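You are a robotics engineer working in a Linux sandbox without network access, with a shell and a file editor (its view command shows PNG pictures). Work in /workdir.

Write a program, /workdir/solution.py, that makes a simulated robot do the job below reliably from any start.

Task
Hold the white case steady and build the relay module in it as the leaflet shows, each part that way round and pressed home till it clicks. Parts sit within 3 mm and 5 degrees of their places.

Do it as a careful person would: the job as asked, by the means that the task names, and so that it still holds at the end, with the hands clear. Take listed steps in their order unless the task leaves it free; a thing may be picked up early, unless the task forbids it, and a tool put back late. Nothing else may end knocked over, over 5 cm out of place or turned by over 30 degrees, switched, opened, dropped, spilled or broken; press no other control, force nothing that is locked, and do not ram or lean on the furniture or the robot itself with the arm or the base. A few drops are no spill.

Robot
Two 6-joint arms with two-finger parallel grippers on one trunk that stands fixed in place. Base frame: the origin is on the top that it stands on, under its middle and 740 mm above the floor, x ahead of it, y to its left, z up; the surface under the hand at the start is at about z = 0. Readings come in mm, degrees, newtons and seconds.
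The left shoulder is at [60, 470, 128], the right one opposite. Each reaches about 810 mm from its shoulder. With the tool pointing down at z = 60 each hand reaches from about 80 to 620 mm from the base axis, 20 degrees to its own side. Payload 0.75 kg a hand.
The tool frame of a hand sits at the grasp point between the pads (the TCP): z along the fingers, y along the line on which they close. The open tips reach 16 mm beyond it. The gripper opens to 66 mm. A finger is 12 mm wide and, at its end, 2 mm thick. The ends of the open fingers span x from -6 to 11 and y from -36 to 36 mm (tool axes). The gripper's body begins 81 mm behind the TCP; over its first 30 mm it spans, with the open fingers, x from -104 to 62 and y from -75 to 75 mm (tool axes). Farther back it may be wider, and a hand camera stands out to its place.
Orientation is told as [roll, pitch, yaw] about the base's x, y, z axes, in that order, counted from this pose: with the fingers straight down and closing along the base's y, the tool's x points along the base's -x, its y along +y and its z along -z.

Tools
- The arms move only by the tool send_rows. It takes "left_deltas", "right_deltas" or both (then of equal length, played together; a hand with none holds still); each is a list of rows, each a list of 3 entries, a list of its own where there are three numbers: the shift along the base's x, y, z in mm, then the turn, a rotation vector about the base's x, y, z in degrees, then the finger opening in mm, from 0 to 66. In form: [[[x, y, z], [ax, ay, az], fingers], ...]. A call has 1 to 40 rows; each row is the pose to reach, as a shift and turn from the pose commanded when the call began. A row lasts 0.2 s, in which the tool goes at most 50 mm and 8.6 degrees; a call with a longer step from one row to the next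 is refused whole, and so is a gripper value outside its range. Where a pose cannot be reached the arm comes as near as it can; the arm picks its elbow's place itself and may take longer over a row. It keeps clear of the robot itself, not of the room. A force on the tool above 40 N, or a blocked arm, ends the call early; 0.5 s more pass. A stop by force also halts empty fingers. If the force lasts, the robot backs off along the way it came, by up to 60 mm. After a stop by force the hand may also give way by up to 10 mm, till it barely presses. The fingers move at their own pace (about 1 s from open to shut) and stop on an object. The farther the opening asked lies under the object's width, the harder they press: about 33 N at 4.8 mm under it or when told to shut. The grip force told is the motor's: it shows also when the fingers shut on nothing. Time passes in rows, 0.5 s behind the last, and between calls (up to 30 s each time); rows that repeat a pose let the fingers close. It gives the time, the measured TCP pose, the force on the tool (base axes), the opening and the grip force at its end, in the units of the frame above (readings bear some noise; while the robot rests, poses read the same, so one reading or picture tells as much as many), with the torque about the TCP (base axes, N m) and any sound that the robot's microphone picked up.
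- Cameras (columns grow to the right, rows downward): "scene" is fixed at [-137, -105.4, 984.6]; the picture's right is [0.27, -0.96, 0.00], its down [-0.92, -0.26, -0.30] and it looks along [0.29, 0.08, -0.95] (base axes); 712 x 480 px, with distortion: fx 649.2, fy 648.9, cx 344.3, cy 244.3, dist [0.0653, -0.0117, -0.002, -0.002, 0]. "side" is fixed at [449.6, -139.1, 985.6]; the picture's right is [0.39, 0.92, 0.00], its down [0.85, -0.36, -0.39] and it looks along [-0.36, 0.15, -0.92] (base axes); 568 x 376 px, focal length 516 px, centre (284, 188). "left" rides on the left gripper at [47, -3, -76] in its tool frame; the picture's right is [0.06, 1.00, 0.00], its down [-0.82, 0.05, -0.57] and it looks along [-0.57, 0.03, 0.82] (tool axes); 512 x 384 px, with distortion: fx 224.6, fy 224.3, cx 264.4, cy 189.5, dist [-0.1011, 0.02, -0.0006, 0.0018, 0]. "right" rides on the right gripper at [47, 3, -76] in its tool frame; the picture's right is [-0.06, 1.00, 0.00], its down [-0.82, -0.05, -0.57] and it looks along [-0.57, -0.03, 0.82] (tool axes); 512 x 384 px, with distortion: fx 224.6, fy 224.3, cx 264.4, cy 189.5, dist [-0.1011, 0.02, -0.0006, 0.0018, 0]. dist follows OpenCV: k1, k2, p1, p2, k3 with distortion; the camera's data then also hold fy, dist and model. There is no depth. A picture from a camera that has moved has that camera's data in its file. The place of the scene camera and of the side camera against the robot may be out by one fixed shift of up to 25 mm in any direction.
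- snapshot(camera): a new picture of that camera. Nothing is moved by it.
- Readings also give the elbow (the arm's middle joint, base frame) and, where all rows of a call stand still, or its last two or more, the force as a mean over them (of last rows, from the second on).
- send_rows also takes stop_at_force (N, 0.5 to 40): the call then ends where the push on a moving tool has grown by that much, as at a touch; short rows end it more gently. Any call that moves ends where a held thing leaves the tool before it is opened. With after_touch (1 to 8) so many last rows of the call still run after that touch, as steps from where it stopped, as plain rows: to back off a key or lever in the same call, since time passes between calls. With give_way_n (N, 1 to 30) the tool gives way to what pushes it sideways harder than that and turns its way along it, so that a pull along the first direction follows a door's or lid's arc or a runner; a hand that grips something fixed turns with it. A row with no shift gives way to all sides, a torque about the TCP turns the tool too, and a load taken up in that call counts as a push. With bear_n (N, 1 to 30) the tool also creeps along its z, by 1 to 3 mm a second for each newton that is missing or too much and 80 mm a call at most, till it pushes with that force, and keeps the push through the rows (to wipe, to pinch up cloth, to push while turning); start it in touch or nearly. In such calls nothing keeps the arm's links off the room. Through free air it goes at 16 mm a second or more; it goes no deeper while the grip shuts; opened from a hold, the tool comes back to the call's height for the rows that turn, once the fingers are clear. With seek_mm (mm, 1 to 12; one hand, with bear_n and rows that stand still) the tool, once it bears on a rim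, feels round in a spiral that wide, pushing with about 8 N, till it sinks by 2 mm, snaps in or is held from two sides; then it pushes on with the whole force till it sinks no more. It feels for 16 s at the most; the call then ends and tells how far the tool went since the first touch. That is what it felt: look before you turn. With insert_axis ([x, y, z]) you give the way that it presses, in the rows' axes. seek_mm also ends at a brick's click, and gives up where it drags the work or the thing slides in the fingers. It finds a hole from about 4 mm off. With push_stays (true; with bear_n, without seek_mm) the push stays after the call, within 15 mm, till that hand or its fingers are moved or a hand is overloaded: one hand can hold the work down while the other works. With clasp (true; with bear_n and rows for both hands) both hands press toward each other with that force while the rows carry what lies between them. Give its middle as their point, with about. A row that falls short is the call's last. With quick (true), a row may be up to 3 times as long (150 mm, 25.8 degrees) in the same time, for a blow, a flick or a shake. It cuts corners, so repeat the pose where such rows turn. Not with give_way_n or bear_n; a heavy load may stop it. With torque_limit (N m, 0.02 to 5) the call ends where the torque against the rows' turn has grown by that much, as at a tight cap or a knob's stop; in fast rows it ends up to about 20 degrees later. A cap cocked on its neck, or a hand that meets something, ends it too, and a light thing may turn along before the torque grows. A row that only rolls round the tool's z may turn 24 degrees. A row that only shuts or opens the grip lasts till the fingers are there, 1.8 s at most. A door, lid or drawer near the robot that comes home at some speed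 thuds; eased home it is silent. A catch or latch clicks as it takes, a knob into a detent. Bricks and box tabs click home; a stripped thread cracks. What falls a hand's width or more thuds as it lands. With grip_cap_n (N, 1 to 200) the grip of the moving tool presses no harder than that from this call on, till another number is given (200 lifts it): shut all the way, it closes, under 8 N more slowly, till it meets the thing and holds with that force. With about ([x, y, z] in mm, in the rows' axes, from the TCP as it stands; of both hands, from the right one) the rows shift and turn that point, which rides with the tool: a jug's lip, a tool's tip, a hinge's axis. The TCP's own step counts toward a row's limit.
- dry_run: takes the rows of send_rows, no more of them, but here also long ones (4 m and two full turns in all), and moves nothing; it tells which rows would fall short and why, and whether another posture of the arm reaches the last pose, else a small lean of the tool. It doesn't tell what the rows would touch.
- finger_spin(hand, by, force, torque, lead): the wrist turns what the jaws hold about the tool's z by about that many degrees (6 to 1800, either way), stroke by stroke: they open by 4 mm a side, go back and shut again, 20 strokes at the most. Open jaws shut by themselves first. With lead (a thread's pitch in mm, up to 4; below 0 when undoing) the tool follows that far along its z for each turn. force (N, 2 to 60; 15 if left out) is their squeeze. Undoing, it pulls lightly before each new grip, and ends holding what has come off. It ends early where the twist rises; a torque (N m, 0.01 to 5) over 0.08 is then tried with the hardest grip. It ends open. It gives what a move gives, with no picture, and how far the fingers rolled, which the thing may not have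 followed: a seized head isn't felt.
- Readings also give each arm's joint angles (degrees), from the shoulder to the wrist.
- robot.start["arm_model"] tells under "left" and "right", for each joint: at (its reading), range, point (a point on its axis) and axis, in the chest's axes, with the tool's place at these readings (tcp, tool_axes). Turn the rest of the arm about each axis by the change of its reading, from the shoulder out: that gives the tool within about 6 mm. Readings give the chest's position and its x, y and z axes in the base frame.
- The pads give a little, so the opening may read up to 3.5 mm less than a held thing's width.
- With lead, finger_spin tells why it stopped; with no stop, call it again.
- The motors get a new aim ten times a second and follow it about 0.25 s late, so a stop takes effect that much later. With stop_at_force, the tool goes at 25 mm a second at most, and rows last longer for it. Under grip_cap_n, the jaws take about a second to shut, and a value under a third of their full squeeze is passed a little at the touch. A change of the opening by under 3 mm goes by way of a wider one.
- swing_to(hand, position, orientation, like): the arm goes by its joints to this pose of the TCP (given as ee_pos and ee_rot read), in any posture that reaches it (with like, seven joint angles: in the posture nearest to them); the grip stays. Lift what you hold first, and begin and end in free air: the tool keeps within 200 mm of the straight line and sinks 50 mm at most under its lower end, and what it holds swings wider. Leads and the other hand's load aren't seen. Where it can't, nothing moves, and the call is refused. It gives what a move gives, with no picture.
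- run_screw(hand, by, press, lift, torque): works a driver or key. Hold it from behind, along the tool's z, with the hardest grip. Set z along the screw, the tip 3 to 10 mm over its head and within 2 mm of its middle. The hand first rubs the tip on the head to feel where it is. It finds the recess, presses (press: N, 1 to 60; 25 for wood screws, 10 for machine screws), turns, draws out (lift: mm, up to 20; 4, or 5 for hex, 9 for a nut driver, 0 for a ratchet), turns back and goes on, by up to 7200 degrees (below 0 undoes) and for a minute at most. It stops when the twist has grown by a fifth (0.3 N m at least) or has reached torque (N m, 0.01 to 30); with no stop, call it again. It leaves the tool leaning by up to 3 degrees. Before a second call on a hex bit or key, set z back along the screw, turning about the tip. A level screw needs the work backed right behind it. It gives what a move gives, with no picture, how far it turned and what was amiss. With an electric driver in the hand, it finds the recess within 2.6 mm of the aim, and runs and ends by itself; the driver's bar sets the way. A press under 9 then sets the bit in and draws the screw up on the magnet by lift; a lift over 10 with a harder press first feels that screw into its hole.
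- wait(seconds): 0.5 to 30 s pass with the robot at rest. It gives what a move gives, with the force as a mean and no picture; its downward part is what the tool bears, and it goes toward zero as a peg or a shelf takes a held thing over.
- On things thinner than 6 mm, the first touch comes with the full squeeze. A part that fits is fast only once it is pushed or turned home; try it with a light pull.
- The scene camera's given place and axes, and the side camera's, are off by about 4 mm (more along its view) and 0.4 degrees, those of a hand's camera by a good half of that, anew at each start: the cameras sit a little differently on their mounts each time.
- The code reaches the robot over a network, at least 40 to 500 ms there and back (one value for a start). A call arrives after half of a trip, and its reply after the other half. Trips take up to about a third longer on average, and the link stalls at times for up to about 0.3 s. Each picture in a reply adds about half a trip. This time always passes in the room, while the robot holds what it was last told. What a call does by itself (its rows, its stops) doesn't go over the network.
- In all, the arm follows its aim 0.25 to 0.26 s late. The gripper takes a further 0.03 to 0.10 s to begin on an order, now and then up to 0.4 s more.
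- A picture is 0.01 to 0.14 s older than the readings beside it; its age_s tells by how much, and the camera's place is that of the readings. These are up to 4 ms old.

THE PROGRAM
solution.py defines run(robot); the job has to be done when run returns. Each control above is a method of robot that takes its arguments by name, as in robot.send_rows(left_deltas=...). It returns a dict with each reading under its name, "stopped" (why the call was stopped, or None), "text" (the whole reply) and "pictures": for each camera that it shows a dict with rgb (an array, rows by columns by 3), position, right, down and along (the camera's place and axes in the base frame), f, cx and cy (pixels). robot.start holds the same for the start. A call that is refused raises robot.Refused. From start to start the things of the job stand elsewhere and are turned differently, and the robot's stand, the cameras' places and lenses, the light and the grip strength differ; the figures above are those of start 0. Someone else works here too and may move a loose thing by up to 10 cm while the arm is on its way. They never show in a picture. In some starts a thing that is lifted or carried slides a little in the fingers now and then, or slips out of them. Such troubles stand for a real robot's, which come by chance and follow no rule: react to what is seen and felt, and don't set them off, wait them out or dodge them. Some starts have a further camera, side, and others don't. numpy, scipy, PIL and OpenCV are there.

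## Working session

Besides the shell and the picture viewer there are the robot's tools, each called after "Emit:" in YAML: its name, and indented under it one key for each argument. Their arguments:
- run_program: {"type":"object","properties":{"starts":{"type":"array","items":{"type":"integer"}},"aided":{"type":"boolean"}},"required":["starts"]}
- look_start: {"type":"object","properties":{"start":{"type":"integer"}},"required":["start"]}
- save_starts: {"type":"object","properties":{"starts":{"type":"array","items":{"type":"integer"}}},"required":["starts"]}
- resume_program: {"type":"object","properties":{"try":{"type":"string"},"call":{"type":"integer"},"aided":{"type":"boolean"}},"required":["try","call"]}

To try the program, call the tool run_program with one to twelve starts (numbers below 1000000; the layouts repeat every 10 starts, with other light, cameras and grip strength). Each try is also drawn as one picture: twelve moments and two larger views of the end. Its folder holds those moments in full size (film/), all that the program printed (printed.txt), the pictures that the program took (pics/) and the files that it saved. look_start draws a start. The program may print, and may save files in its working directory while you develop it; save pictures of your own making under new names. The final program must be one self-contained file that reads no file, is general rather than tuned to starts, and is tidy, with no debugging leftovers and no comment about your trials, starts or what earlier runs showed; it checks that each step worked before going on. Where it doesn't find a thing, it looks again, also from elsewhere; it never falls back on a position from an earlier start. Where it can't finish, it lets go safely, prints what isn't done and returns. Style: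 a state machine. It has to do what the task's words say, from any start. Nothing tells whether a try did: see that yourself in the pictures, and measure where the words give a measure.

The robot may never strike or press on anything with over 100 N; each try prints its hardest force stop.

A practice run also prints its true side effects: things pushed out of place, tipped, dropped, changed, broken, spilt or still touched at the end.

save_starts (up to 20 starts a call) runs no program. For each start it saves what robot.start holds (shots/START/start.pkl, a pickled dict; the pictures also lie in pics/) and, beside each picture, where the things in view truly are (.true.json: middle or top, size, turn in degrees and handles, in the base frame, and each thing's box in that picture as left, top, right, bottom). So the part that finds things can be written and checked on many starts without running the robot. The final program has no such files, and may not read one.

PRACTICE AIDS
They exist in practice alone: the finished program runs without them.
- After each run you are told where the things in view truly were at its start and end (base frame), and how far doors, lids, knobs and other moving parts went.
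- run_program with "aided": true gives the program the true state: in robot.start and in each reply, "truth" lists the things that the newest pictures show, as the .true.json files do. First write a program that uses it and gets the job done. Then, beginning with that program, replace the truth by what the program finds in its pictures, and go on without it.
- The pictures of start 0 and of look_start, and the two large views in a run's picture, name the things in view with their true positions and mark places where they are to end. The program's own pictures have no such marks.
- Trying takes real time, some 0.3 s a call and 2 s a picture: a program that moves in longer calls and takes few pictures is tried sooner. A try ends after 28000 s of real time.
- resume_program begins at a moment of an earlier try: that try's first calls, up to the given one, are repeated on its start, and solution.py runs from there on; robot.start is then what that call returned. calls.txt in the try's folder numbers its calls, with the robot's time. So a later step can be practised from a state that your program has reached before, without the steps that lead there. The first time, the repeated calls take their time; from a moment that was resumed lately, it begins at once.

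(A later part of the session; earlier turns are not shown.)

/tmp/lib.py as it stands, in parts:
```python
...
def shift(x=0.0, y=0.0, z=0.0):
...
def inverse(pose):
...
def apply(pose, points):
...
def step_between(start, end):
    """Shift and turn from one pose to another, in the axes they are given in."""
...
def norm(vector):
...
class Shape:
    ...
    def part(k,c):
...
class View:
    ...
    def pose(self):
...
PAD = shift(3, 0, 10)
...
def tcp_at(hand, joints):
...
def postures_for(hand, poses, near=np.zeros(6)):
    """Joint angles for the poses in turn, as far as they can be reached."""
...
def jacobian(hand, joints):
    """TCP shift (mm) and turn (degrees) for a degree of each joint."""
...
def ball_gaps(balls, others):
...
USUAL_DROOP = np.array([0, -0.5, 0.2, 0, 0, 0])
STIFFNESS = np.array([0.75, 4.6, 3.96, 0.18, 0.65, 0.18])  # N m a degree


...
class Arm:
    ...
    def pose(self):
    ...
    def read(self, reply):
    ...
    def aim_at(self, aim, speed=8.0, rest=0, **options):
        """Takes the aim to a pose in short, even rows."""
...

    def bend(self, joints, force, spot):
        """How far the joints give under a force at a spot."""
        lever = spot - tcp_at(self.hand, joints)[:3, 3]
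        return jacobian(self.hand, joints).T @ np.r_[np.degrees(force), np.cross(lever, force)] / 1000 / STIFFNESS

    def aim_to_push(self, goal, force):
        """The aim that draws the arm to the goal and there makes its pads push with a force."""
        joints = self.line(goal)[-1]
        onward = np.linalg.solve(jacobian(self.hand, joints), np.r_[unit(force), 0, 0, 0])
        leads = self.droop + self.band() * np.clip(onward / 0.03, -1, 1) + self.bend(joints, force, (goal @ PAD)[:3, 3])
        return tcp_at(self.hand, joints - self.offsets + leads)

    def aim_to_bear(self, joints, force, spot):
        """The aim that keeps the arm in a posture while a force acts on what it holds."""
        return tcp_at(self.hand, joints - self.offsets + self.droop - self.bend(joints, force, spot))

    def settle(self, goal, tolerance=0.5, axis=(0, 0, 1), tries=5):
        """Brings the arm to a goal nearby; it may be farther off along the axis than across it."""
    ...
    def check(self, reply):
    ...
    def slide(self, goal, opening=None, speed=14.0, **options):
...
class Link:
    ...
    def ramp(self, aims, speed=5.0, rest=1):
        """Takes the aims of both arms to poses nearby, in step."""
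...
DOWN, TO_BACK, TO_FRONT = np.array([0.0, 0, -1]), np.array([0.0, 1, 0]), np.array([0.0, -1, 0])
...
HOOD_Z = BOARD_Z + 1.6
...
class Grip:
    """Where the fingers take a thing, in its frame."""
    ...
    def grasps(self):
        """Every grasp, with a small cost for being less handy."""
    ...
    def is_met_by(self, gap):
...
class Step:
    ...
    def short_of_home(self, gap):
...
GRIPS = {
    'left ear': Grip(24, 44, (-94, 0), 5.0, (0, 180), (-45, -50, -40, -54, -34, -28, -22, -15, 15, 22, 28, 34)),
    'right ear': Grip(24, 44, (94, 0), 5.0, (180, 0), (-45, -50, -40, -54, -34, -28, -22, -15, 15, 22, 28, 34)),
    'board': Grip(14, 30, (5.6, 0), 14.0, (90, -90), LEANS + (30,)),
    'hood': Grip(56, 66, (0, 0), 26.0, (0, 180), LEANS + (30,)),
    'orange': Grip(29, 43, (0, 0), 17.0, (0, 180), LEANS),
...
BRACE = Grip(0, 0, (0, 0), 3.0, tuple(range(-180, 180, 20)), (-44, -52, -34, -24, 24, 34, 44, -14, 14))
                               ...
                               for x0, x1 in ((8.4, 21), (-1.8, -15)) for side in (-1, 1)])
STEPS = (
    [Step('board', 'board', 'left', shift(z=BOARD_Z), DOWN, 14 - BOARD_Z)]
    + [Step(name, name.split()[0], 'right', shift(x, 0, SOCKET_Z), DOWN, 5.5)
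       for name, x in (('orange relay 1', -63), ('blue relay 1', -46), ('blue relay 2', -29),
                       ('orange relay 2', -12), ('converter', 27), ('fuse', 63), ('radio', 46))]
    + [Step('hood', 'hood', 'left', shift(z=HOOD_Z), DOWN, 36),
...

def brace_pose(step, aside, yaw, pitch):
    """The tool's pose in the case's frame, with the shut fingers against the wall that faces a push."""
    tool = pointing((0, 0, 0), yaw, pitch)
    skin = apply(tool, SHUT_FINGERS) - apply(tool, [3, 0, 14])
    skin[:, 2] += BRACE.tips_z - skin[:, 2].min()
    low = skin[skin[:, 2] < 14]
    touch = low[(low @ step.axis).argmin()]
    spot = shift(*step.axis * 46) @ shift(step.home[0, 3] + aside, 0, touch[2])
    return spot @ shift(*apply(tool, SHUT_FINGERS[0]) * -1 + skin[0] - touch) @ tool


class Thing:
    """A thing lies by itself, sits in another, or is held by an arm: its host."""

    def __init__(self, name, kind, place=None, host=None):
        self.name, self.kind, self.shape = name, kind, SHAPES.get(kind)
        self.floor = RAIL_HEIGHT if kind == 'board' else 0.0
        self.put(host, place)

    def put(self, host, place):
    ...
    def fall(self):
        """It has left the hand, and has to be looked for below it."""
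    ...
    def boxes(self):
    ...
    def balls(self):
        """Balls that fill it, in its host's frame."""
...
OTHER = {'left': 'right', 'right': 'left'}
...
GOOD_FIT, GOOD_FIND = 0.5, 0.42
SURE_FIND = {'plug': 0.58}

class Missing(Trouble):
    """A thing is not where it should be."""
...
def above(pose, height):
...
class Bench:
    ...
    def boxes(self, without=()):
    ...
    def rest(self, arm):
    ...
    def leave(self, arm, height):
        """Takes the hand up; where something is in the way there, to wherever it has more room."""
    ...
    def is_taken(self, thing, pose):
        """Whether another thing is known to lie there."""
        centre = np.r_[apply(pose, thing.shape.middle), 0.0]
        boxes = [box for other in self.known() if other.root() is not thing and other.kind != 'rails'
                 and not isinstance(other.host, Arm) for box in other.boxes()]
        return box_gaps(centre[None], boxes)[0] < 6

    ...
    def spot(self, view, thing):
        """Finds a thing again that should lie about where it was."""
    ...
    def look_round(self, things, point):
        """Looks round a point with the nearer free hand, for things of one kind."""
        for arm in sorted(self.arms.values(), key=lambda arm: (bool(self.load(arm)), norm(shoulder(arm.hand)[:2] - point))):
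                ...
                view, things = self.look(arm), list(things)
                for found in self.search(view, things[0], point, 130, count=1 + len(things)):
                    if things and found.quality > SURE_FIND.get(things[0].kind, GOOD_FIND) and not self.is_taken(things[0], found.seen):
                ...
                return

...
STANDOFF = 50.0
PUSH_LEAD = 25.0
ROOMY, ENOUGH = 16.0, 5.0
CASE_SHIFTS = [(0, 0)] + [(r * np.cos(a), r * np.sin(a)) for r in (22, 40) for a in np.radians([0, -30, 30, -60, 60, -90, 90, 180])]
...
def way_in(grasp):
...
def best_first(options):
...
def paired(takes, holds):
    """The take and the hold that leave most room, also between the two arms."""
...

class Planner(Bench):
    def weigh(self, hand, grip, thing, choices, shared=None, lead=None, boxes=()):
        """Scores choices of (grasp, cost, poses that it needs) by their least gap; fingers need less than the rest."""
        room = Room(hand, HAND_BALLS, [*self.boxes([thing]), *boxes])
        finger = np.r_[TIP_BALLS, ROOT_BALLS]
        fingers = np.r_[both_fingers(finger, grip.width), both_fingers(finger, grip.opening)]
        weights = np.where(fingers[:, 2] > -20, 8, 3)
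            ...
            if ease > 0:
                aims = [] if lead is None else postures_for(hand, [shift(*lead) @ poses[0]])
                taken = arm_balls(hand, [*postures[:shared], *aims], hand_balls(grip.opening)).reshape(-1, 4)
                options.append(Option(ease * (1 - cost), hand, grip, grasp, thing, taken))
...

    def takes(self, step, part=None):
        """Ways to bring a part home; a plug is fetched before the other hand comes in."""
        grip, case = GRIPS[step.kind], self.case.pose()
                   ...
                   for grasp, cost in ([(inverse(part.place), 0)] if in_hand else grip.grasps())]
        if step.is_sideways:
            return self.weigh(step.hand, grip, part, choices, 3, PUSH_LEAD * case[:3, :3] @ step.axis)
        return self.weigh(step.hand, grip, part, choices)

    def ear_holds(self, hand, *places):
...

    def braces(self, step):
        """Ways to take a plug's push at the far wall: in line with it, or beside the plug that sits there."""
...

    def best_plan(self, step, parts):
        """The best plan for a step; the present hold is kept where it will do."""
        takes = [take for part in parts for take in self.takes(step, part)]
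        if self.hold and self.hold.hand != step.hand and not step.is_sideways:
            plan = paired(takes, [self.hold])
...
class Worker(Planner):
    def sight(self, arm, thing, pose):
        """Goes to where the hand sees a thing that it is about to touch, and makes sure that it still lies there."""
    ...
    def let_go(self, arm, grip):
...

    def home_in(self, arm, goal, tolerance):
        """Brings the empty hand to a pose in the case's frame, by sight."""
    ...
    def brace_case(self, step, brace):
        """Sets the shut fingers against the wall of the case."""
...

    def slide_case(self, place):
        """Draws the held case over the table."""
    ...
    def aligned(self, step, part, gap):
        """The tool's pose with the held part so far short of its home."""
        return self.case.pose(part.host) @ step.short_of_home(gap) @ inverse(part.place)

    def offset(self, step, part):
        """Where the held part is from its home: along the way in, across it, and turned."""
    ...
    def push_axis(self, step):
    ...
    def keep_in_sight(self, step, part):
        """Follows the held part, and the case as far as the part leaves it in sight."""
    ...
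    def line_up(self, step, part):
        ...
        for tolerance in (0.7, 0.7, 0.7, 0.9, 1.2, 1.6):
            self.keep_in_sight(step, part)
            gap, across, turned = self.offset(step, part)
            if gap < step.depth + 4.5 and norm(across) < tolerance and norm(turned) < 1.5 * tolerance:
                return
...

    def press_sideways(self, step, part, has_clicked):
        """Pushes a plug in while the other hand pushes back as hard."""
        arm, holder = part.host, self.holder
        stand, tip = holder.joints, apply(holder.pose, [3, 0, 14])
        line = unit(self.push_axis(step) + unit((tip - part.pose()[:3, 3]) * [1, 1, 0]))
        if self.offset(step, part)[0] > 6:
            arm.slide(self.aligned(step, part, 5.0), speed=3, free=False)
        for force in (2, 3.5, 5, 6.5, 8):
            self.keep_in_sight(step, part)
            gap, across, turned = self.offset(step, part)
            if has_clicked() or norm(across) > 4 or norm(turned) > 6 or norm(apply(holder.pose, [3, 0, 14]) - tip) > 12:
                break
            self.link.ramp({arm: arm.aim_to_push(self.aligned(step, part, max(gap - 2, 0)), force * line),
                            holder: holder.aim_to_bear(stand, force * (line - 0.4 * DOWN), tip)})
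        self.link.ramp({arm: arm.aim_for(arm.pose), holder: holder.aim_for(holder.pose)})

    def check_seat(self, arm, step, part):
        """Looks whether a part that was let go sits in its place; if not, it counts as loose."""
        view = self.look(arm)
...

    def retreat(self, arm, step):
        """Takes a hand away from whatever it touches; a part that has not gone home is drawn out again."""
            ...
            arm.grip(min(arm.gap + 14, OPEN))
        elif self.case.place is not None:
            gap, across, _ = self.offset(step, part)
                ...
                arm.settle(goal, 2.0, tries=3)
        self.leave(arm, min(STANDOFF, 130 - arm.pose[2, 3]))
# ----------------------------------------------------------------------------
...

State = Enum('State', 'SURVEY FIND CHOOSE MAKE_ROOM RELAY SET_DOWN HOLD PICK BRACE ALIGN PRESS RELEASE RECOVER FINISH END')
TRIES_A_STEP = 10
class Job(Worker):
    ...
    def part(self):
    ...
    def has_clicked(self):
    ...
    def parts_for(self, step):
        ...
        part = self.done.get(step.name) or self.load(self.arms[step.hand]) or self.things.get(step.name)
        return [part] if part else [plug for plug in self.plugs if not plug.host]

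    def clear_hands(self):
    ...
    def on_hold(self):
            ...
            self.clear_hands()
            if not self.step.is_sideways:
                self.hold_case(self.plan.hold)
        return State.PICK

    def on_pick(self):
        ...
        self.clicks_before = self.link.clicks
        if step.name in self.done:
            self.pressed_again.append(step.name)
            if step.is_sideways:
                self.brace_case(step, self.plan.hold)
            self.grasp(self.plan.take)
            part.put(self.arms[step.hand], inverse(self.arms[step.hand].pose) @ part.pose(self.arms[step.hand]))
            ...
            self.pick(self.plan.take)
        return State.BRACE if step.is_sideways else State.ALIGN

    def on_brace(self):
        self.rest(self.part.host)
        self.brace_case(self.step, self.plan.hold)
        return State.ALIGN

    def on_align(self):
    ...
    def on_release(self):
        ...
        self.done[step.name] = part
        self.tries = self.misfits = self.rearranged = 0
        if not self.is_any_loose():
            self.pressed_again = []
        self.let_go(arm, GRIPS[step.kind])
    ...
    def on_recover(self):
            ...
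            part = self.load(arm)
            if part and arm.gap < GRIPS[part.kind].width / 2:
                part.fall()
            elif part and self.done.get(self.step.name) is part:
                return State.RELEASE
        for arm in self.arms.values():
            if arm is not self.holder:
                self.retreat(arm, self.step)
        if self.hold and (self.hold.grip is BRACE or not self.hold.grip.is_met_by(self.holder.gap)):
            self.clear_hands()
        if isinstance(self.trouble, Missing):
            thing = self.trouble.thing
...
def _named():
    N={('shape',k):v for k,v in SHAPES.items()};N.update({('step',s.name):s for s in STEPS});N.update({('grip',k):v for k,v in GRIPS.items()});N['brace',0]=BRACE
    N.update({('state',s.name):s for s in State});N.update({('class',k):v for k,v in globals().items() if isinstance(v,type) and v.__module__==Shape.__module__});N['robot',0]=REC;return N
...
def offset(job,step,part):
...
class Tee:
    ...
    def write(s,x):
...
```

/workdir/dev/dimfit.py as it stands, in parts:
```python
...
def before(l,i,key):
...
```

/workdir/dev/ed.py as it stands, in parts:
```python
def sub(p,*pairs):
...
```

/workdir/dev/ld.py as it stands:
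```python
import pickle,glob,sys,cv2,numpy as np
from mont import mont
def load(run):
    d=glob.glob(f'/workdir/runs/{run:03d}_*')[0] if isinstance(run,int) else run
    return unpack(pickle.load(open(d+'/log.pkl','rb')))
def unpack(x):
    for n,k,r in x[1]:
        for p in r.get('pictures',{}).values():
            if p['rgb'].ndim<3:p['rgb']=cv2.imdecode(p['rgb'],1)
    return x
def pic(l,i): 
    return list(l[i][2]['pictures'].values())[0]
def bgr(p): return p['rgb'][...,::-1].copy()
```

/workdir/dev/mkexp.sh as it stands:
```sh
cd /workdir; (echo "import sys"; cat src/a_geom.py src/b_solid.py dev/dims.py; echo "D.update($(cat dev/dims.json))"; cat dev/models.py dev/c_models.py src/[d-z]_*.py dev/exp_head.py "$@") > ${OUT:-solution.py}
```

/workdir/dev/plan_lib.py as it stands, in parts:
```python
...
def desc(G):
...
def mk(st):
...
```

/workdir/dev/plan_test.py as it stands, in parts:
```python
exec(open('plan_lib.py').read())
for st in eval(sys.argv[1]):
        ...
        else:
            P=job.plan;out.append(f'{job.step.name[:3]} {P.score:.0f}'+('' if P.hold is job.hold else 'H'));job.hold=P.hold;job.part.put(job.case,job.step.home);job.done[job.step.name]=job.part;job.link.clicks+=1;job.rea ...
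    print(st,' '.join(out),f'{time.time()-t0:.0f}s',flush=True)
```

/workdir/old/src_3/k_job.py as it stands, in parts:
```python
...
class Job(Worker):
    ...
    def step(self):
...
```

```bash
cd /workdir/runs; for k in hood case board tray plug; do echo $k $(cat 027_*/trace.txt 029_*/trace.txt 035_*/trace.txt 03[0-4]_*/trace.txt | grep -E "rate [0-9]+ (left|right) $k" | awk '{for(i=1;i<=NF;i++)if($i=="q")print $(i+1)}' | sort -n | awk '$1>0.3' | tr '\n' ' ') | cut -c1-900; done; cat ../dev/search_test.py | head -40
```

```text
hood 0.43 0.44 0.84 0.85 0.86 0.87 0.88 0.88 0.89
case 0.32 0.33 0.33 0.35 0.35 0.35 0.36 0.36 0.37 0.37 0.37 0.43 0.43 0.44 0.45 0.45 0.46 0.47 0.47 0.47 0.48 0.48 0.48 0.49 0.49 0.49 0.50 0.50 0.50 0.50 0.50 0.50 0.50 0.50 0.50 0.51 0.52 0.52 0.52 0.52 0.53 0.53 0.53 0.53 0.53 0.53 0.53 0.53 0.53 0.54 0.54 0.54 0.54 0.54 0.54 0.54 0.54 0.54 0.54 0.54 0.54 0.55 0.55 0.55 0.55 0.55 0.55 0.55 0.55 0.56 0.56 0.56 0.56 0.56 0.56 0.56 0.57 0.57 0.57 0.57 0.57 0.57 0.57 0.57 0.57 0.57 0.57 0.58 0.58 0.58 0.58 0.58 0.59 0.59 0.59 0.60 0.60 0.61 0.62 0.62 0.62 0.62 0.62 0.62 0.62 0.62 0.63 0.63 0.63 0.63 0.63 0.64 0.64 0.64 0.65 0.65 0.65 0.65 0.66 0.66 0.66 0.66 0.66 0.66 0.67 0.67 0.67 0.67 0.67 0.67 0.68 0.68 0.68 0.68 0.68 0.69 0.69 0.69 0.70 0.70 0.70 0.70 0.70 0.70 0.70 0.71 0.71 0.71 0.71 0.72 0.72 0.72 0.73 0.73 0.73 0.74 0.76 0.76 0.76 0.78
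board 0.31 0.33 0.33 0.34 0.39 0.41 0.47 0.49 0.51 0.51 0.51 0.53 0.54 0.54 0.55 0.56 0.57 0.57 0.58 0.58 0.59 0.59 0.60 0.63 0.67 0.69
tray 0.61 0.61 0.61 0.61 0.62 0.63 0.64 0.64 0.64 0.64 0.65 0.66 0.66 0.68 0.68 0.69 0.69 0.69 0.70 0.70 0.71 0.71 0.71 0.75 0.76 0.78 0.80 0.80 0.81 0.83 0.84
plug 0.31 0.32 0.33 0.33 0.34 0.34 0.34 0.35 0.35 0.35 0.35 0.35 0.35 0.35 0.35 0.35 0.36 0.37 0.37 0.37 0.37 0.38 0.38 0.38 0.38 0.38 0.38 0.38 0.39 0.39 0.39 0.39 0.39 0.40 0.40 0.40 0.40 0.40 0.40 0.40 0.41 0.41 0.41 0.41 0.41 0.41 0.42 0.43 0.43 0.43 0.43 0.43 0.44 0.44 0.44 0.44 0.44 0.45 0.45 0.45 0.45 0.45 0.46 0.46 0.46 0.47 0.48 0.48 0.50 0.51 0.51 0.52 0.53 0.53 0.54 0.54 0.55 0.55 0.56 0.57 0.59 0.59 0.60 0.62 0.64 0.66 0.67 0.67 0.69 0.69 0.69 0.71 0.72 0.73 0.73 0.73 0.73 0.74 0.74 0.74 0.74 0.74 0.75 0.75 0.76 0.78 0.78 0.78 0.79 0.80 0.80 0.80 0.81 0.81 0.82 0.82 0.82 0.82 0.83 0.83 0.83 0.84 0.84 0.85 0.86 0.86 0.86
import pickle,glob,json,time,sys
exec(open('/tmp/lib.py').read())
from mont import mont
def all_truth(st):
    T={}
    for f in glob.glob(f'/workdir/shots/{st}/pics/*.true.json')+glob.glob(f'/workdir/shots/{(st+10)%20}/pics/*.true.json'):
        for t in json.load(open(f))['things']:
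            if not any(u['name']==t['name'] and norm(np.subtract(u['centre'],t['centre']))<8 for u in T.values()):T[len(T)]=t
    return list(T.values())
class R:pass
def job_of(st):
    r=R();r.start=pickle.load(open(f'/workdir/shots/{st}/start.pkl','rb'));job=Job(r);from_truth(job,all_truth(st));return r,job
if __name__=='__main__':
  for st in map(int,sys.argv[1:]):
    r,job=job_of(st)
    for cam in('scene','side'):
        if cam not in r.start['pictures']:continue
        v=View(r.start['pictures'][cam]);t0=time.time();C=Colours(v,(),np.concatenate([POST_BALLS,BASE_BALLS]+[arm_balls(h,a.joints,hand_balls(66)) for h,a in job.arms.items()]));out=[]
        for k in('case','board','hood','tray','leaflet'):
            th=job.things[k];P=th.pose();G=job.group(th)
            c=candidates(C,G,shift(z=REST_HEIGHT.get(k,0)),(150,0) if k!='leaflet' else (450,0),(220,380) if k!='leaflet' else (170,220),np.arange(0,360,12.) if k!='leaflet' else np.arange(-132,-47,6.),3)
            e=[step_between(P,p) for s,p in c]
            out.append(f"{k[:4]} "+(f"{c[0][0]:.2f}/{c[1][0]:.2f} {e[0][0]:.0f},{e[0][1]:.0f},{e[0][5]:.0f}" if c else '-'))
        print(st,cam,' | '.join(out),f'{time.time()-t0:.1f}s',flush=True)
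```

```bash
cd /workdir; cp -r src old/src_5; cat dev/ed.py; cd dev; cat > p.py <<'E'
from ed import sub
sub('src/f_arm.py',
("STIFFNESS = np.array([0.75, 4.6, 3.96, 0.18, 0.65, 0.18])  # N m a degree\n",
'''STIFFNESS = np.array([2.7, 4.6, 4.8, 1.1, 2.5, 0.28])  # N m a degree


def bend(hand, joints, force):
    """How far the joints give under a force on the pads."""
    lever = tcp_at(hand, joints)[:3, :3] @ PAD[:3, 3]
    return jacobian(hand, joints).T @ np.r_[np.degrees(force), np.cross(lever, force)] / 1000 / STIFFNESS
'''),
('''    def bend(self, joints, force, spot):
        """How far the joints give under a force at a spot."""
        lever = spot - tcp_at(self.hand, joints)[:3, 3]
        return jacobian(self.hand, joints).T @ np.r_[np.degrees(force), np.cross(lever, force)] / 1000 / STIFFNESS

''',''),
("self.bend(joints, force, (goal @ PAD)[:3, 3])","bend(self.hand, joints, force)"),
('''    def aim_to_bear(self, joints, force, spot):
        """The aim that keeps the arm in a posture while a force acts on what it holds."""
        return tcp_at(self.hand, joints - self.offsets + self.droop - self.bend(joints, force, spot))
''','''    def aim_to_stand(self, joints, force):
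        """The aim that keeps the arm in a posture and makes its pads push with a force."""
        return tcp_at(self.hand, joints - self.offsets + self.droop + bend(self.hand, joints, force))
'''))
s=open('../src/g_things.py').read()
a=s.index('BRACE = ');b=s.index('STEPS = (')
s=s[:a]+"PINS = [Grip(0, 0, (x, 0), 48.0, tuple(range(-180, 180, 20)), (-30, -40, -20, -48, -8, 18, 30)) for x in (-64, -48, -32, -16, -4)]\n"+s[b:]
a=s.index('def brace_pose');b=s.index('class Thing')
s=s[:a]+s[b:]
open('../src/g_things.py','w').write(s)
s=open('../src/i_plan.py').read()
a=s.index('    def braces');b=s.index('    def best_plan')
s=s[:a]+'''    def pins(self, step):
        """Ways to press the case on the table by its hood, about in line with a plug's push."""
        hood, options = self.things['hood'], []
        place, force = self.case.pose() @ shift(z=HOOD_Z), self.pin_force(step, PLUG_PUSHES[-1])
        for grip in PINS:
            lever = abs(grip.middle[0] - step.home[0, 3])
            choices = [(grasp, cost + 0.003 * lever, way_in(place @ grasp)) for grasp, cost in grip.grasps() if lever < 55]
            options += self.weigh(OTHER[step.hand], grip, hood, choices, 1, force)
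        return best_first(options)

    def pin_force(self, step, push):
        return PIN_PRESS * DOWN - PIN_SHARE * push * self.case.pose()[:3, :3] @ step.axis

    def holds(self, step):
        return self.pins(step) if step.is_sideways else self.ear_holds(OTHER[step.hand], self.case.pose())

'''+s[b:]
open('../src/i_plan.py','w').write(s)
sub('src/i_plan.py',
("PUSH_LEAD = 25.0\n","PLUG_PUSHES = (8, 15, 21, 27)\nPIN_PRESS, PIN_SHARE = 24.0, 0.4\n"),
("shared=None, lead=None, boxes=()):","shared=None, force=None):"),
("[*self.boxes([thing]), *boxes]","self.boxes([thing])"),
('''                aims = [] if lead is None else postures_for(hand, [shift(*lead) @ poses[0]])
''','''                aims = [] if force is None else [postures[0] + bend(hand, postures[0], force)]
                cost += 0.012 * max(60 - postures[0, 2], 0)
                ease *= 0.4 ** sum(np.allclose(grasp, other) for other in self.spurned)
'''),
('''"""Ways to bring a part home; a plug is fetched before the other hand comes in."""''','''"""Ways to bring a part home."""'''),
('''        if step.is_sideways:
            return self.weigh(step.hand, grip, part, choices, 3, PUSH_LEAD * case[:3, :3] @ step.axis)
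        return self.weigh(step.hand, grip, part, choices)
''','''        force = PLUG_PUSHES[-1] * case[:3, :3] @ step.axis if step.is_sideways else None
        return self.weigh(step.hand, grip, part, choices, force=force)
'''),
('''class Planner(Bench):
''','''class Planner(Bench):
    def __init__(self, robot):
        super().__init__(robot)
        self.spurned = []

'''),
("if self.hold and self.hold.hand != step.hand and not step.is_sideways:","if self.hold and self.hold.thing is self.case and self.hold.hand != step.hand and not step.is_sideways:"))
s=open('../src/j_work.py').read()
a=s.index('    def home_in');b=s.index('    def slide_case')
s=s[:a]+'''    def pin(self, option):
        """Presses the shut fingertips on the hood."""
        arm, hood = self.arms[option.hand], option.thing
        self.sight(arm, hood, hood.pose() @ option.grasp)
        goal = hood.pose(arm) @ option.grasp
        arm.slide(above(goal, 10), 0)
        arm.settle(above(goal, 6), 1.5, tries=2)
        arm.slide(goal, speed=3, free=False)
        arm.check(arm.aim_at(arm.aim_to_stand(arm.joints, PIN_PRESS * DOWN), speed=5, rest=1, free=False))
        if norm(step_between(arm.pose @ PAD, goal @ PAD)[:3]) > 12:
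            raise Missing(self.case)

    def hold_case(self, hold):
        (self.grasp if hold.thing is self.case else self.pin)(hold)
        self.hold = hold

    def free_case(self):
        hold, self.hold = self.hold, None
        if hold:
            self.let_go(self.arms[hold.hand], hold.grip)

'''+s[b:]
a=s.index('    def press_sideways');b=s.index('    def check_seat')
s=s[:a]+'''    def press_sideways(self, step, part, has_clicked):
        """Pushes a plug in, ever harder, while the other hand pins the case down and pushes back."""
        arm, holder = part.host, self.holder
        stand, first = holder.joints, self.case.pose(arm)
        if self.offset(step, part)[0] > 6:
            arm.slide(self.aligned(step, part, 5.0), speed=3, free=False)
        for push in PLUG_PUSHES:
            self.keep_in_sight(step, part)
            gap, across, turned = self.offset(step, part)
            if has_clicked() or norm(across) > 4 or norm(turned) > 6 or norm(step_between(first, self.case.pose(arm))) > 10:
                break
            force = push * (self.push_axis(step) + 0.1 * DOWN)
            self.link.ramp({arm: arm.aim_to_push(self.aligned(step, part, max(gap - 2, 0)), force),
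                            holder: holder.aim_to_stand(stand, self.pin_force(step, push))})
        self.link.ramp({arm: arm.aim_to_stand(arm.joints, 0 * DOWN),
                        holder: holder.aim_to_stand(holder.joints, PIN_PRESS * DOWN)}, speed=8)

'''+s[b:]
a=s.index('        elif self.case.place is not None:');b=s.index('        self.leave(arm, min(STANDOFF, 130')
s=s[:a]+'''        elif self.is_near_home(step, part, 25):
            axis = (part.pose() @ inverse(step.home))[:3, :3] @ step.axis
            goal = shift(*axis * -(step.depth + 8)) @ arm.pose
            arm.slide(goal, speed=4, free=False)
            arm.settle(goal, 2.0, tries=3)
'''+s[b:]
s=s.replace('''    def retreat(self''','''    def is_near_home(self, step, part, margin):
        if self.case.place is None or part.kind != step.kind:
            return False
        gap, across, _ = self.offset(step, part)
        return -margin < gap < step.depth + margin / 2 and norm(across) < margin

    def retreat(self''')
s=s.replace("return self.case.pose(part.host) @ step.short_of_home(gap) @ inverse(part.place)","return above(self.case.pose(part.host), -0.6 * step.is_sideways) @ step.short_of_home(gap) @ inverse(part.place)")
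open('../src/j_work.py','w').write(s)
sub('src/k_job.py',
("HOLD PICK BRACE ALIGN","HOLD PICK ALIGN"),
('''        return [part] if part else [plug for plug in self.plugs if not plug.host]
''','''        spare = [plug for plug in self.plugs if plug not in self.done.values()]
        return [part] if part else [plug for plug in spare if plug.host] or spare
'''),
('''            if not self.step.is_sideways:
                self.hold_case(self.plan.hold)
''','''            self.hold_case(self.plan.hold)
'''),
('''        if step.name in self.done:
            self.pressed_again.append(step.name)
            if step.is_sideways:
                self.brace_case(step, self.plan.hold)
''','''        if part.host is self.case:
            self.pressed_again.append(step.name)
'''),
('''        return State.BRACE if step.is_sideways else State.ALIGN

    def on_brace(self):
        self.rest(self.part.host)
        self.brace_case(self.step, self.plan.hold)
        return State.ALIGN
''','''        return State.ALIGN
'''),
('''        self.keep_in_sight(step, part)
        if not (self.has_clicked() or step.name in self.done) or self.offset(step, part)[0] > 4.5:
''','''        if not (self.has_clicked() or step.name in self.done):
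'''),
('''        self.tries = self.misfits = self.rearranged = 0
''','''        self.tries = self.misfits = self.rearranged = 0
        self.spurned = []
'''),
('''            if part and arm.gap < GRIPS[part.kind].width / 2:
                part.fall()
''','''            if part and arm.gap < GRIPS[part.kind].width / 2:
                if self.is_near_home(self.step, part, 3):
                    part.put(self.case, self.step.short_of_home(self.offset(self.step, part)[0]))
                else:
                    part.fall()
'''),
('''        if self.hold and (self.hold.grip is BRACE or not self.hold.grip.is_met_by(self.holder.gap)):
            self.clear_hands()
''','''        if self.plan.take and self.tries > 1 and not isinstance(self.trouble, (Missing, Moved)):
            self.spurned += [self.plan.take.grasp, self.plan.hold.grasp]
        if self.hold and (self.spurned or self.hold.thing is not self.case or not self.hold.grip.is_met_by(self.holder.gap)):
            self.clear_hands()
'''))
sub('src/h_job.py',
("SURE_FIND = {'plug': 0.58}","SURE_FIND = {'plug': 0.58, 'hood': 0.62, 'tray': 0.5}"),
("centre = np.r_[apply(pose, thing.shape.middle), 0.0]","centre = np.r_[apply(pose, [*thing.shape.middle[:2], 6]), 0.0]"),
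("count=1 + len(things))","count=5 + len(things))"))
sub('dev/exp_head.py',(";N['brace',0]=BRACE",";N.update({('grip',f'pin{k}x'):v for k,v in enumerate(PINS)})"))
E
python p.py; cd ..; OUT=/tmp/lib.py sh dev/mkexp.sh; cd dev; sed -i "s/out.append(f'{job.step.name\[:3\]} {P.score:.0f}'+/out.append(f'{job.step.name[:3]} {P.score:.0f}'+(f'[{desc(P.take.grasp)} {desc(P.hold.grasp)} x{P.hold.grip.middle[0]} e{reachable(P.take.hand,job.case.pose()@job.step.home@P.take.grasp)[2]:.0f}]' if job.step.is_sideways else '')+/" plan_test.py; (python plan_test.py "range(5)" & python plan_test.py "range(5,10)"; wait)
```

```text
def sub(p,*pairs):
    p='/workdir/'+p;s=open(p).read()
    for a,b in pairs:
        assert s.count(a)>=1,(p,a);s=s.replace(a,b)
    open(p,'w').write(s)
Still running in the background as job /tmp/bash_jobs.1000/34baab51350c (pid 8057).
```

```bash
cat /tmp/bash_jobs.1000/34baab51350c/stdout /tmp/bash_jobs.1000/34baab51350c/stderr /tmp/bash_jobs.1000/34baab51350c/rc; ps aux | grep plan_test | head
```

```text
def sub(p,*pairs):
    p='/workdir/'+p;s=open(p).read()
    for a,b in pairs:
        assert s.count(a)>=1,(p,a);s=s.replace(a,b)
    open(p,'w').write(s)
5 boa 12H ora 13H blu 13 blu 14 ora 14 con 14 fus 14 rad 14 hoo 15H dis 16H there is no room to put the front plug 1 in 1149s
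agent     8093  0.0  0.0   4320  2588 ?        S    00:28   0:00 grep plan_testcat: /tmp/bash_jobs.1000/34baab51350c/rc: No such file or directory
```

```bash
kill -- -$(cat /tmp/bash_jobs.1000/34baab51350c/pid); cd /workdir/dev; cat > q.py <<'E'
exec(open('plan_lib.py').read())
for st in (0,5):
    job=mk(st)
    for s in STEPS[:10]:job.things[s.name].put(job.case,s.home)
    for step in STEPS[10:]:
        t0=time.time();T=job.takes(step);t1=time.time();H=job.holds(step);t2=time.time();P=paired(T,H)
        print(st,step.name,len(T),len(H),[round(o.score) for o in T[:3]+H[:3]],P.score,f'{t1-t0:.1f} {t2-t1:.1f} {time.time()-t2:.1f}')
        if T and H:
            g=np.array([[ball_gaps(t.balls,h.balls).min() for t in T[:8]] for h in H[::3]]);i,j=np.unravel_index(g.argmax(),g.shape);print(g.max(),desc(H[3*i].grasp),H[3*i].grip.middle,desc(T[j].grasp))
E
timeout 500 python q.py
```

```text
0 front plug 1 4 540 [13, 4, 4, 16, 16, 16] 0.0 0.0 1.6 2.7
3.2633146487196676 y-20p-48 (-64, 0) y90p-6
0 front plug 2 13 210 [16, 16, 16, 14, 14, 14] 12.064 0.0 0.7 0.9
24.7940376998109 y-60p-40 (-16, 0) y-90p16
0 back plug 1 4 540 [13, 4, 3, 16, 16, 16] 0.0 0.0 1.6 2.9
-23.10186931427389 y-20p-48 (-64, 0) y-90p-6
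0 back plug 2 8 210 [16, 16, 16, 14, 14, 14] 0.0 0.0 0.6 2.2
-2.643777995385385 y20p-48 (-16, 0) y90p-18
5 front plug 1 10 519 [16, 16, 16, 16, 16, 16] 0.0 0.0 1.5 9.4
-13.478961221430687 y80p30 (-4, 0) y-90p16
5 front plug 2 1 196 [4, 14, 14, 14] 0.0 0.0 0.6 0.3
-11.865000015999314 y-40p-48 (-16, 0) y90p8
5 back plug 1 12 519 [16, 16, 16, 16, 16, 16] 0.0 0.0 1.5 11.1
-7.07777539769517 y-120p30 (-48, 0) y90p-30
5 back plug 2 14 196 [16, 16, 16, 14, 14, 14] 9.183609854562013 0.0 0.6 3.3
12.960945178211148 y-100p30 (-16, 0) y90p-30
```

```bash
cd /workdir/dev; grep -rh "other arm" ../runs/*/trace.txt | cut -c1-330 | sort | uniq -c | sort -rn | head -12; cat > q.py <<'E'
exec(open('plan_lib.py').read())
def pinset(job,step,share,push):
    hood=job.things['hood'];case=job.case.pose();place=case@shift(z=HOOD_Z);s=step.axis[1];out=[]
    force=24*DOWN-share*push*case[:3,:3]@step.axis
    for x,y in ([(-70,0),(-70,20*s),(-45,20*s),(-15,20*s)] if step.home[0,3]<0 else [(-25,0),(-25,20*s),(-5,20*s)]):
        grip=Grip(0,0,(x,y),48.,tuple(range(-180,180,30)),(-30,-45,-58,30,45,58))
        out+=job.weigh('left',grip,hood,[(g,0,[place@g,above(place@g,30)]) for g,c in grip.grasps()],1,force)
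    return [o for o in out if o.score>6]
for st in eval(sys.argv[1]):
    job=mk(st)
    for s in STEPS[:10]:job.things[s.name].put(job.case,s.home)
    for step in STEPS[10:]:
        o=[];case=job.case.pose();grip=GRIPS['plug'];before=case@step.short_of_home(16)
        ch=[(g,c,[case@step.home@g,before@g,above(before@g,35)]) for g,c in grip.grasps()]
        for push,share in((0,0),(21,0),(21,.4)):
            T=[t for t in job.weigh('right',grip,None,ch,force=push*case[:3,:3]@step.axis) if t.score>3];H=pinset(job,step,share,push)
            if not T or not H:o.append(f'none {len(T)} {len(H)}');continue
            g=np.array([[ball_gaps(t.balls[t.balls[:,2]<330],h.balls).min() for t in T[:6]] for h in H]);i,j=np.unravel_index(g.argmax(),g.shape)
            o.append(f'{g.max():4.0f} {desc(H[i].grasp)}{H[i].grip.middle} {desc(T[j].grasp)}'.replace('np.float64',''))
        print(st,step.name,' | '.join(o),flush=True)
E
(timeout 550 python q.py 0,5,8 > /tmp/a.txt & timeout 550 python q.py 1,2,9 > /tmp/b.txt; wait); cat /tmp/a.txt /tmp/b.txt
```

```text
      1 right hand would fall short: row 22 (row 22: the arm would meet the other arm; short by 5.0 mm and 0.0 degrees; another posture of the arm reaches the last pose) ['stopped', 'text', 'right hand would fall short', 'truth', 'pictures']
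      1   ! 532 ['left hand out of reach, approached as far as the arm can: row 1 (row 1: the arm would meet the other arm; short by 6.0 mm and 1.0 degrees)']
      1   ! 530 ['left hand out of reach, approached as far as the arm can: row 1 (row 1: the arm would meet the other arm; short by 5.0 mm and 1.0 degrees)']
      1   ! 528 ['left hand out of reach, approached as far as the arm can: row 1 (row 1: the arm would meet the other arm; short by 6.0 mm and 1.0 degrees)']
      1   ! 526 ['left hand out of reach, approached as far as the arm can: row 1 (row 1: the arm would meet the other arm; short by 5.0 mm and 1.0 degrees)']
      1   ! 524 ['left hand out of reach, approached as far as the arm can: row 1 (row 1: the arm would meet the other arm; short by 5.0 mm and 1.0 degrees)']
      1   ! 522 ['left hand out of reach, approached as far as the arm can: row 4 (row 4: the arm would meet the other arm; short by 5.0 mm and 0.0 degrees)']
      1   ! 435 ['left hand out of reach, approached as far as the arm can: row 1 (row 1: the arm would meet the other arm; short by 5.0 mm and 1.0 degrees)']
      1   ! 433 ['left hand out of reach, approached as far as the arm can: row 1 (row 1: the arm would meet the other arm; short by 5.0 mm and 1.0 degrees)']
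      1   ! 431 ['left hand out of reach, approached as far as the arm can: row 1 (row 1: the arm would meet the other arm; short by 6.0 mm and 1.0 degrees)']
      1   ! 429 ['left hand out of reach, approached as far as the arm can: row 1 (row 1: the arm would meet the other arm; short by 6.0 mm and 1.0 degrees)']
      1   ! 427 ['left hand out of reach, approached as far as the arm can: row 1 (row 1: the arm would meet the other arm; short by 6.0 mm and 1.0 degrees)']
0 front plug 1   39 y150p58(-70, (20.0)) y90p-0 |   14 y-60p-58(-70, (20.0)) y90p-0 |   14 y-60p-58(-70, (20.0)) y90p-0
0 front plug 2   64 y-30p-58(-25, (20.0)) y90p-18 |   46 y-180p58(-25, (20.0)) y90p-18 |   46 y-180p58(-25, (20.0)) y90p-18
0 back plug 1   37 y-150p58(-70, (-20.0)) y-90p-6 |   -3 y-150p58(-70, (-20.0)) y-90p-6 |   -5 y-120p45(-70, (-20.0)) y-90p-6
0 back plug 2   64 y30p-58(-25, (-20.0)) y90p-18 |   30 y30p-58(-25, (-20.0)) y90p-18 |   27 y-150p45(-25, (-20.0)) y90p-18
5 front plug 1   53 y-30p-58(-70, (20.0)) y-90p8 |    5 y-60p-45(-70, (20.0)) y-90p8 |    4 y-90p-45(-45, (20.0)) y-90p8
5 front plug 2   38 y-30p-58(-25, (20.0)) y90p8 |    7 y-180p58(-25, (20.0)) y90p8 |    7 y-180p58(-25, (20.0)) y90p8
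5 back plug 1   52 y30p-58(-70, (-20.0)) y90p-18 |   15 y-120p58(-45, (-20.0)) y90p-18 |   12 y30p-58(-70, (-20.0)) y90p-18
5 back plug 2   64 y30p-58(-25, (-20.0)) y90p-18 |   32 y60p-58(-25, (-20.0)) y90p-18 |   32 y60p-58(-25, (-20.0)) y90p-18
8 front plug 1   44 y150p58(-70, (20.0)) y90p-12 |   11 y150p45(-70, (20.0)) y90p-12 |   11 y-30p-58(-70, (20.0)) y90p-12
8 front plug 2   64 y-30p-58(-25, (20.0)) y90p-18 |   36 y90p58(-25, (20.0)) y90p-18 |   36 y90p58(-25, (20.0)) y90p-18
8 back plug 1   52 y-150p58(-70, (-20.0)) y90p-18 |   16 y-150p58(-70, (-20.0)) y90p-18 |   15 y30p-58(-70, (-20.0)) y90p-18
8 back plug 2   64 y30p-58(-25, (-20.0)) y90p-18 |   27 y30p-58(-25, (-20.0)) y90p-18 |   27 y30p-45(-25, (-20.0)) y90p-18
1 front plug 1 none 0 199 | none 0 199 | none 0 199
1 front plug 2 none 0 130 | none 0 130 | none 0 130
1 back plug 1   52 y-150p58(-70, (-20.0)) y90p-18 |   11 y30p-58(-70, (-20.0)) y90p-18 |   11 y30p-58(-70, (-20.0)) y90p-18
1 back plug 2   64 y30p-58(-25, (-20.0)) y90p-18 |   27 y30p-45(-25, (-20.0)) y90p-18 |   27 y30p-45(-25, (-20.0)) y90p-18
2 front plug 1   54 y150p58(-70, (20.0)) y-90p8 |   34 y60p58(-15, (20.0)) y-90p8 |   30 y-30p-58(-70, (20.0)) y90p-12
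2 front plug 2   64 y-30p-58(-25, (20.0)) y90p-18 |   50 y-180p58(-25, (20.0)) y90p-18 |   50 y-180p58(-25, (20.0)) y90p-18
2 back plug 1   45 y-150p58(-70, (-20.0)) y-90p-0 |   10 y-150p58(-70, (-20.0)) y-90p-0 |    2 y-150p58(-70, (-20.0)) y-90p-0
2 back plug 2   57 y-150p45(-25, (-20.0)) y-90p8 |   31 y-150p45(-25, (-20.0)) y90p-12 |   28 y-150p45(-25, (-20.0)) y90p-12
9 front plug 1   53 y-60p-58(-70, (20.0)) y-90p8 |   16 y120p58(-45, (20.0)) y-90p8 |   12 y-60p-58(-45, (20.0)) y-90p8
9 front plug 2   42 y-30p-58(-25, (20.0)) y-90p-6 |    7 y150p58(-25, (20.0)) y-90p-6 |    7 y150p58(-25, (20.0)) y-90p-6
9 back plug 1   52 y-150p58(-70, (-20.0)) y90p-18 |   16 y-150p45(-70, (-20.0)) y90p-18 |   16 y30p-45(-70, (-20.0)) y90p-18
9 back plug 2   64 y30p-58(-25, (-20.0)) y90p-18 |   37 y-180p58(-25, (-20.0)) y90p-18 |   37 y-180p58(-25, (-20.0)) y90p-18
```

```bash
cd /workdir/dev; cat > q.py <<'E'
from ld import *
np.set_printoptions(precision=1,suppress=True,linewidth=200)
import os
for d in sorted(glob.glob('/workdir/runs/0[23]*')):
    if d.split('/')[-1]<'024' or not os.path.exists(d+'/log.pkl'):continue
    s,l=pickle.load(open(d+'/log.pkl','rb'));M=[(i,x) for i,x in enumerate(l) if x[0]!='snapshot' and 'right_ee_pos' in x[2]]
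    for m,(i,(n,k,r)) in enumerate(M):
        if r.get('heard') and r['right_ee_pos'][2]<45 and 17<r['right_opening']<24 and r['right_ee_pos'][2]>20:
            f=lambda r,h:np.array(r.get(h+'_mean force',r[h+'_contact_force']))
            print(d[-11:],i+1,r['heard'],'z',r['right_ee_pos'][2],' '.join(f"R{f(x[2],'right')}" for j,x in M[max(m-3,0):m+1]),'L',f(r,'left'),np.array(r['right_ee_pos'])-M[m-1][1][2]['right_ee_pos'])
E
python q.py
```

```text
025_start16 28 snap z 37.6 R[ -3.6 -14.7  -2.6] R[ -7.1 -16.5  -1.3] R[-9.8 -9.7 -0.5] R[-11.5  -6.9   0.4] L [13.6  1.  -2.9] [ 3.2 -0.1  0. ]
026_start16 8 snap z 37.3 R[ -6.8 -13.5   0.4] R[-11.  -18.2   0.3] R[-14.5 -19.6   1.1] R[-14.3 -11.    4.1] L [13.2 10.2  6.6] [ 7.7 -0.3 -0.2]
027_start22 245 snap z 43.2 R[ 0.5  2.3 -5. ] R[0.1 2.7 8.3] R[-2.2 -3.2 10.9] R[ 0.4  1.3 13.9] L [-0.1 -0.5 -1.4] [-0.4 -0.3 -3.4]
027_start22 312 snap z 20.6 R[0.5 0.1 6.7] R[-0.3 -0.9  6.5] R[-1.2 -0.5  6.2] R[1.1 0.6 6.7] L [ 1.  -3.3 15.3] [0. 0. 0.]
027_start22 397 snap z 39.9 R[-0.6 -7.9 -0.4] R[ -3.1 -15.9   0.2] R[ -8.2 -18.8   0.7] R[-11.2 -12.8   4.1] L [15.8  1.1 -1. ] [4.6 0.1 0. ]
027_start22 437 snap z 38.5 R[-0.1  2.3 -2.3] R[ -4.6 -12.7   0.3] R[ -9.6 -12.5   1.3] R[-11.2 -16.3   1. ] L [13.4  0.7 -0.1] [4.7 0.4 0. ]
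027_start28 93 snap z 25.1 R[ 0.2  1.2 -2.6] R[ 0.5  0.9 -3.3] R[-3.   3.7 -5.5] R[-4.2  5.9 -8.6] L [ 7.9 -7.  17.1] [-1.4  0.3 -0.4]
027_start28 276 snap z 42.0 R[-0.8 -3.5 -1.4] R[-0.9  0.   7.2] R[ 0.8  4.  11.9] R[ 2.5  8.7 14.2] L [ 0.  -0.4  0.4] [-0.3  0.1 -4.1]
027_start28 354 snap z 22.8 R[-0.5 -0.7 -0.5] R[-0.6 -0.1  0.2] R[-0.6 -1.   0.2] R[-0.6 -0.1 -0.4] L [ 0.9 -3.2  6.3] [0. 0. 0.]
032_start22 48 snap z 41.9 R[-2.9 -3.2  0.2] R[-5.3 -6.7  1. ] R[-10.5 -15.8  -0.4] R[-13.3 -11.6   1.1] L [ 8.8 10.8 14.6] [10.8 -0.3  0.1]
034_start22 86 snap z 37.2 R[ 3.7 12.6 -1.1] R[ 8.2 22.5 -0.7] R[10.9 11.  -4.9] R[19.4 21.6 -1.4] L [-12.6  -5.3   0.3] [-4.2 -0.8  0.2]
/035_start8 66 snap z 23.9 R[-0.3 -0.3  0. ] R[ 0.3 -0.5  0.4] R[-0.1 -0.3 -0.9] R[-0.6  6.5  0.4] L [ 2.7 -6.6 12.5] [-2.2  0.7  0.2]
/035_start8 137 snap z 35.9 R[ -2.9 -10.8  -4.7] R[-9.2  5.6  6.5] R[-15.   -2.5   3.7] R[-21.   -5.9   5.8] L [17.1 -1.2 19.8] [ 6.2 -2.   0.1]
```

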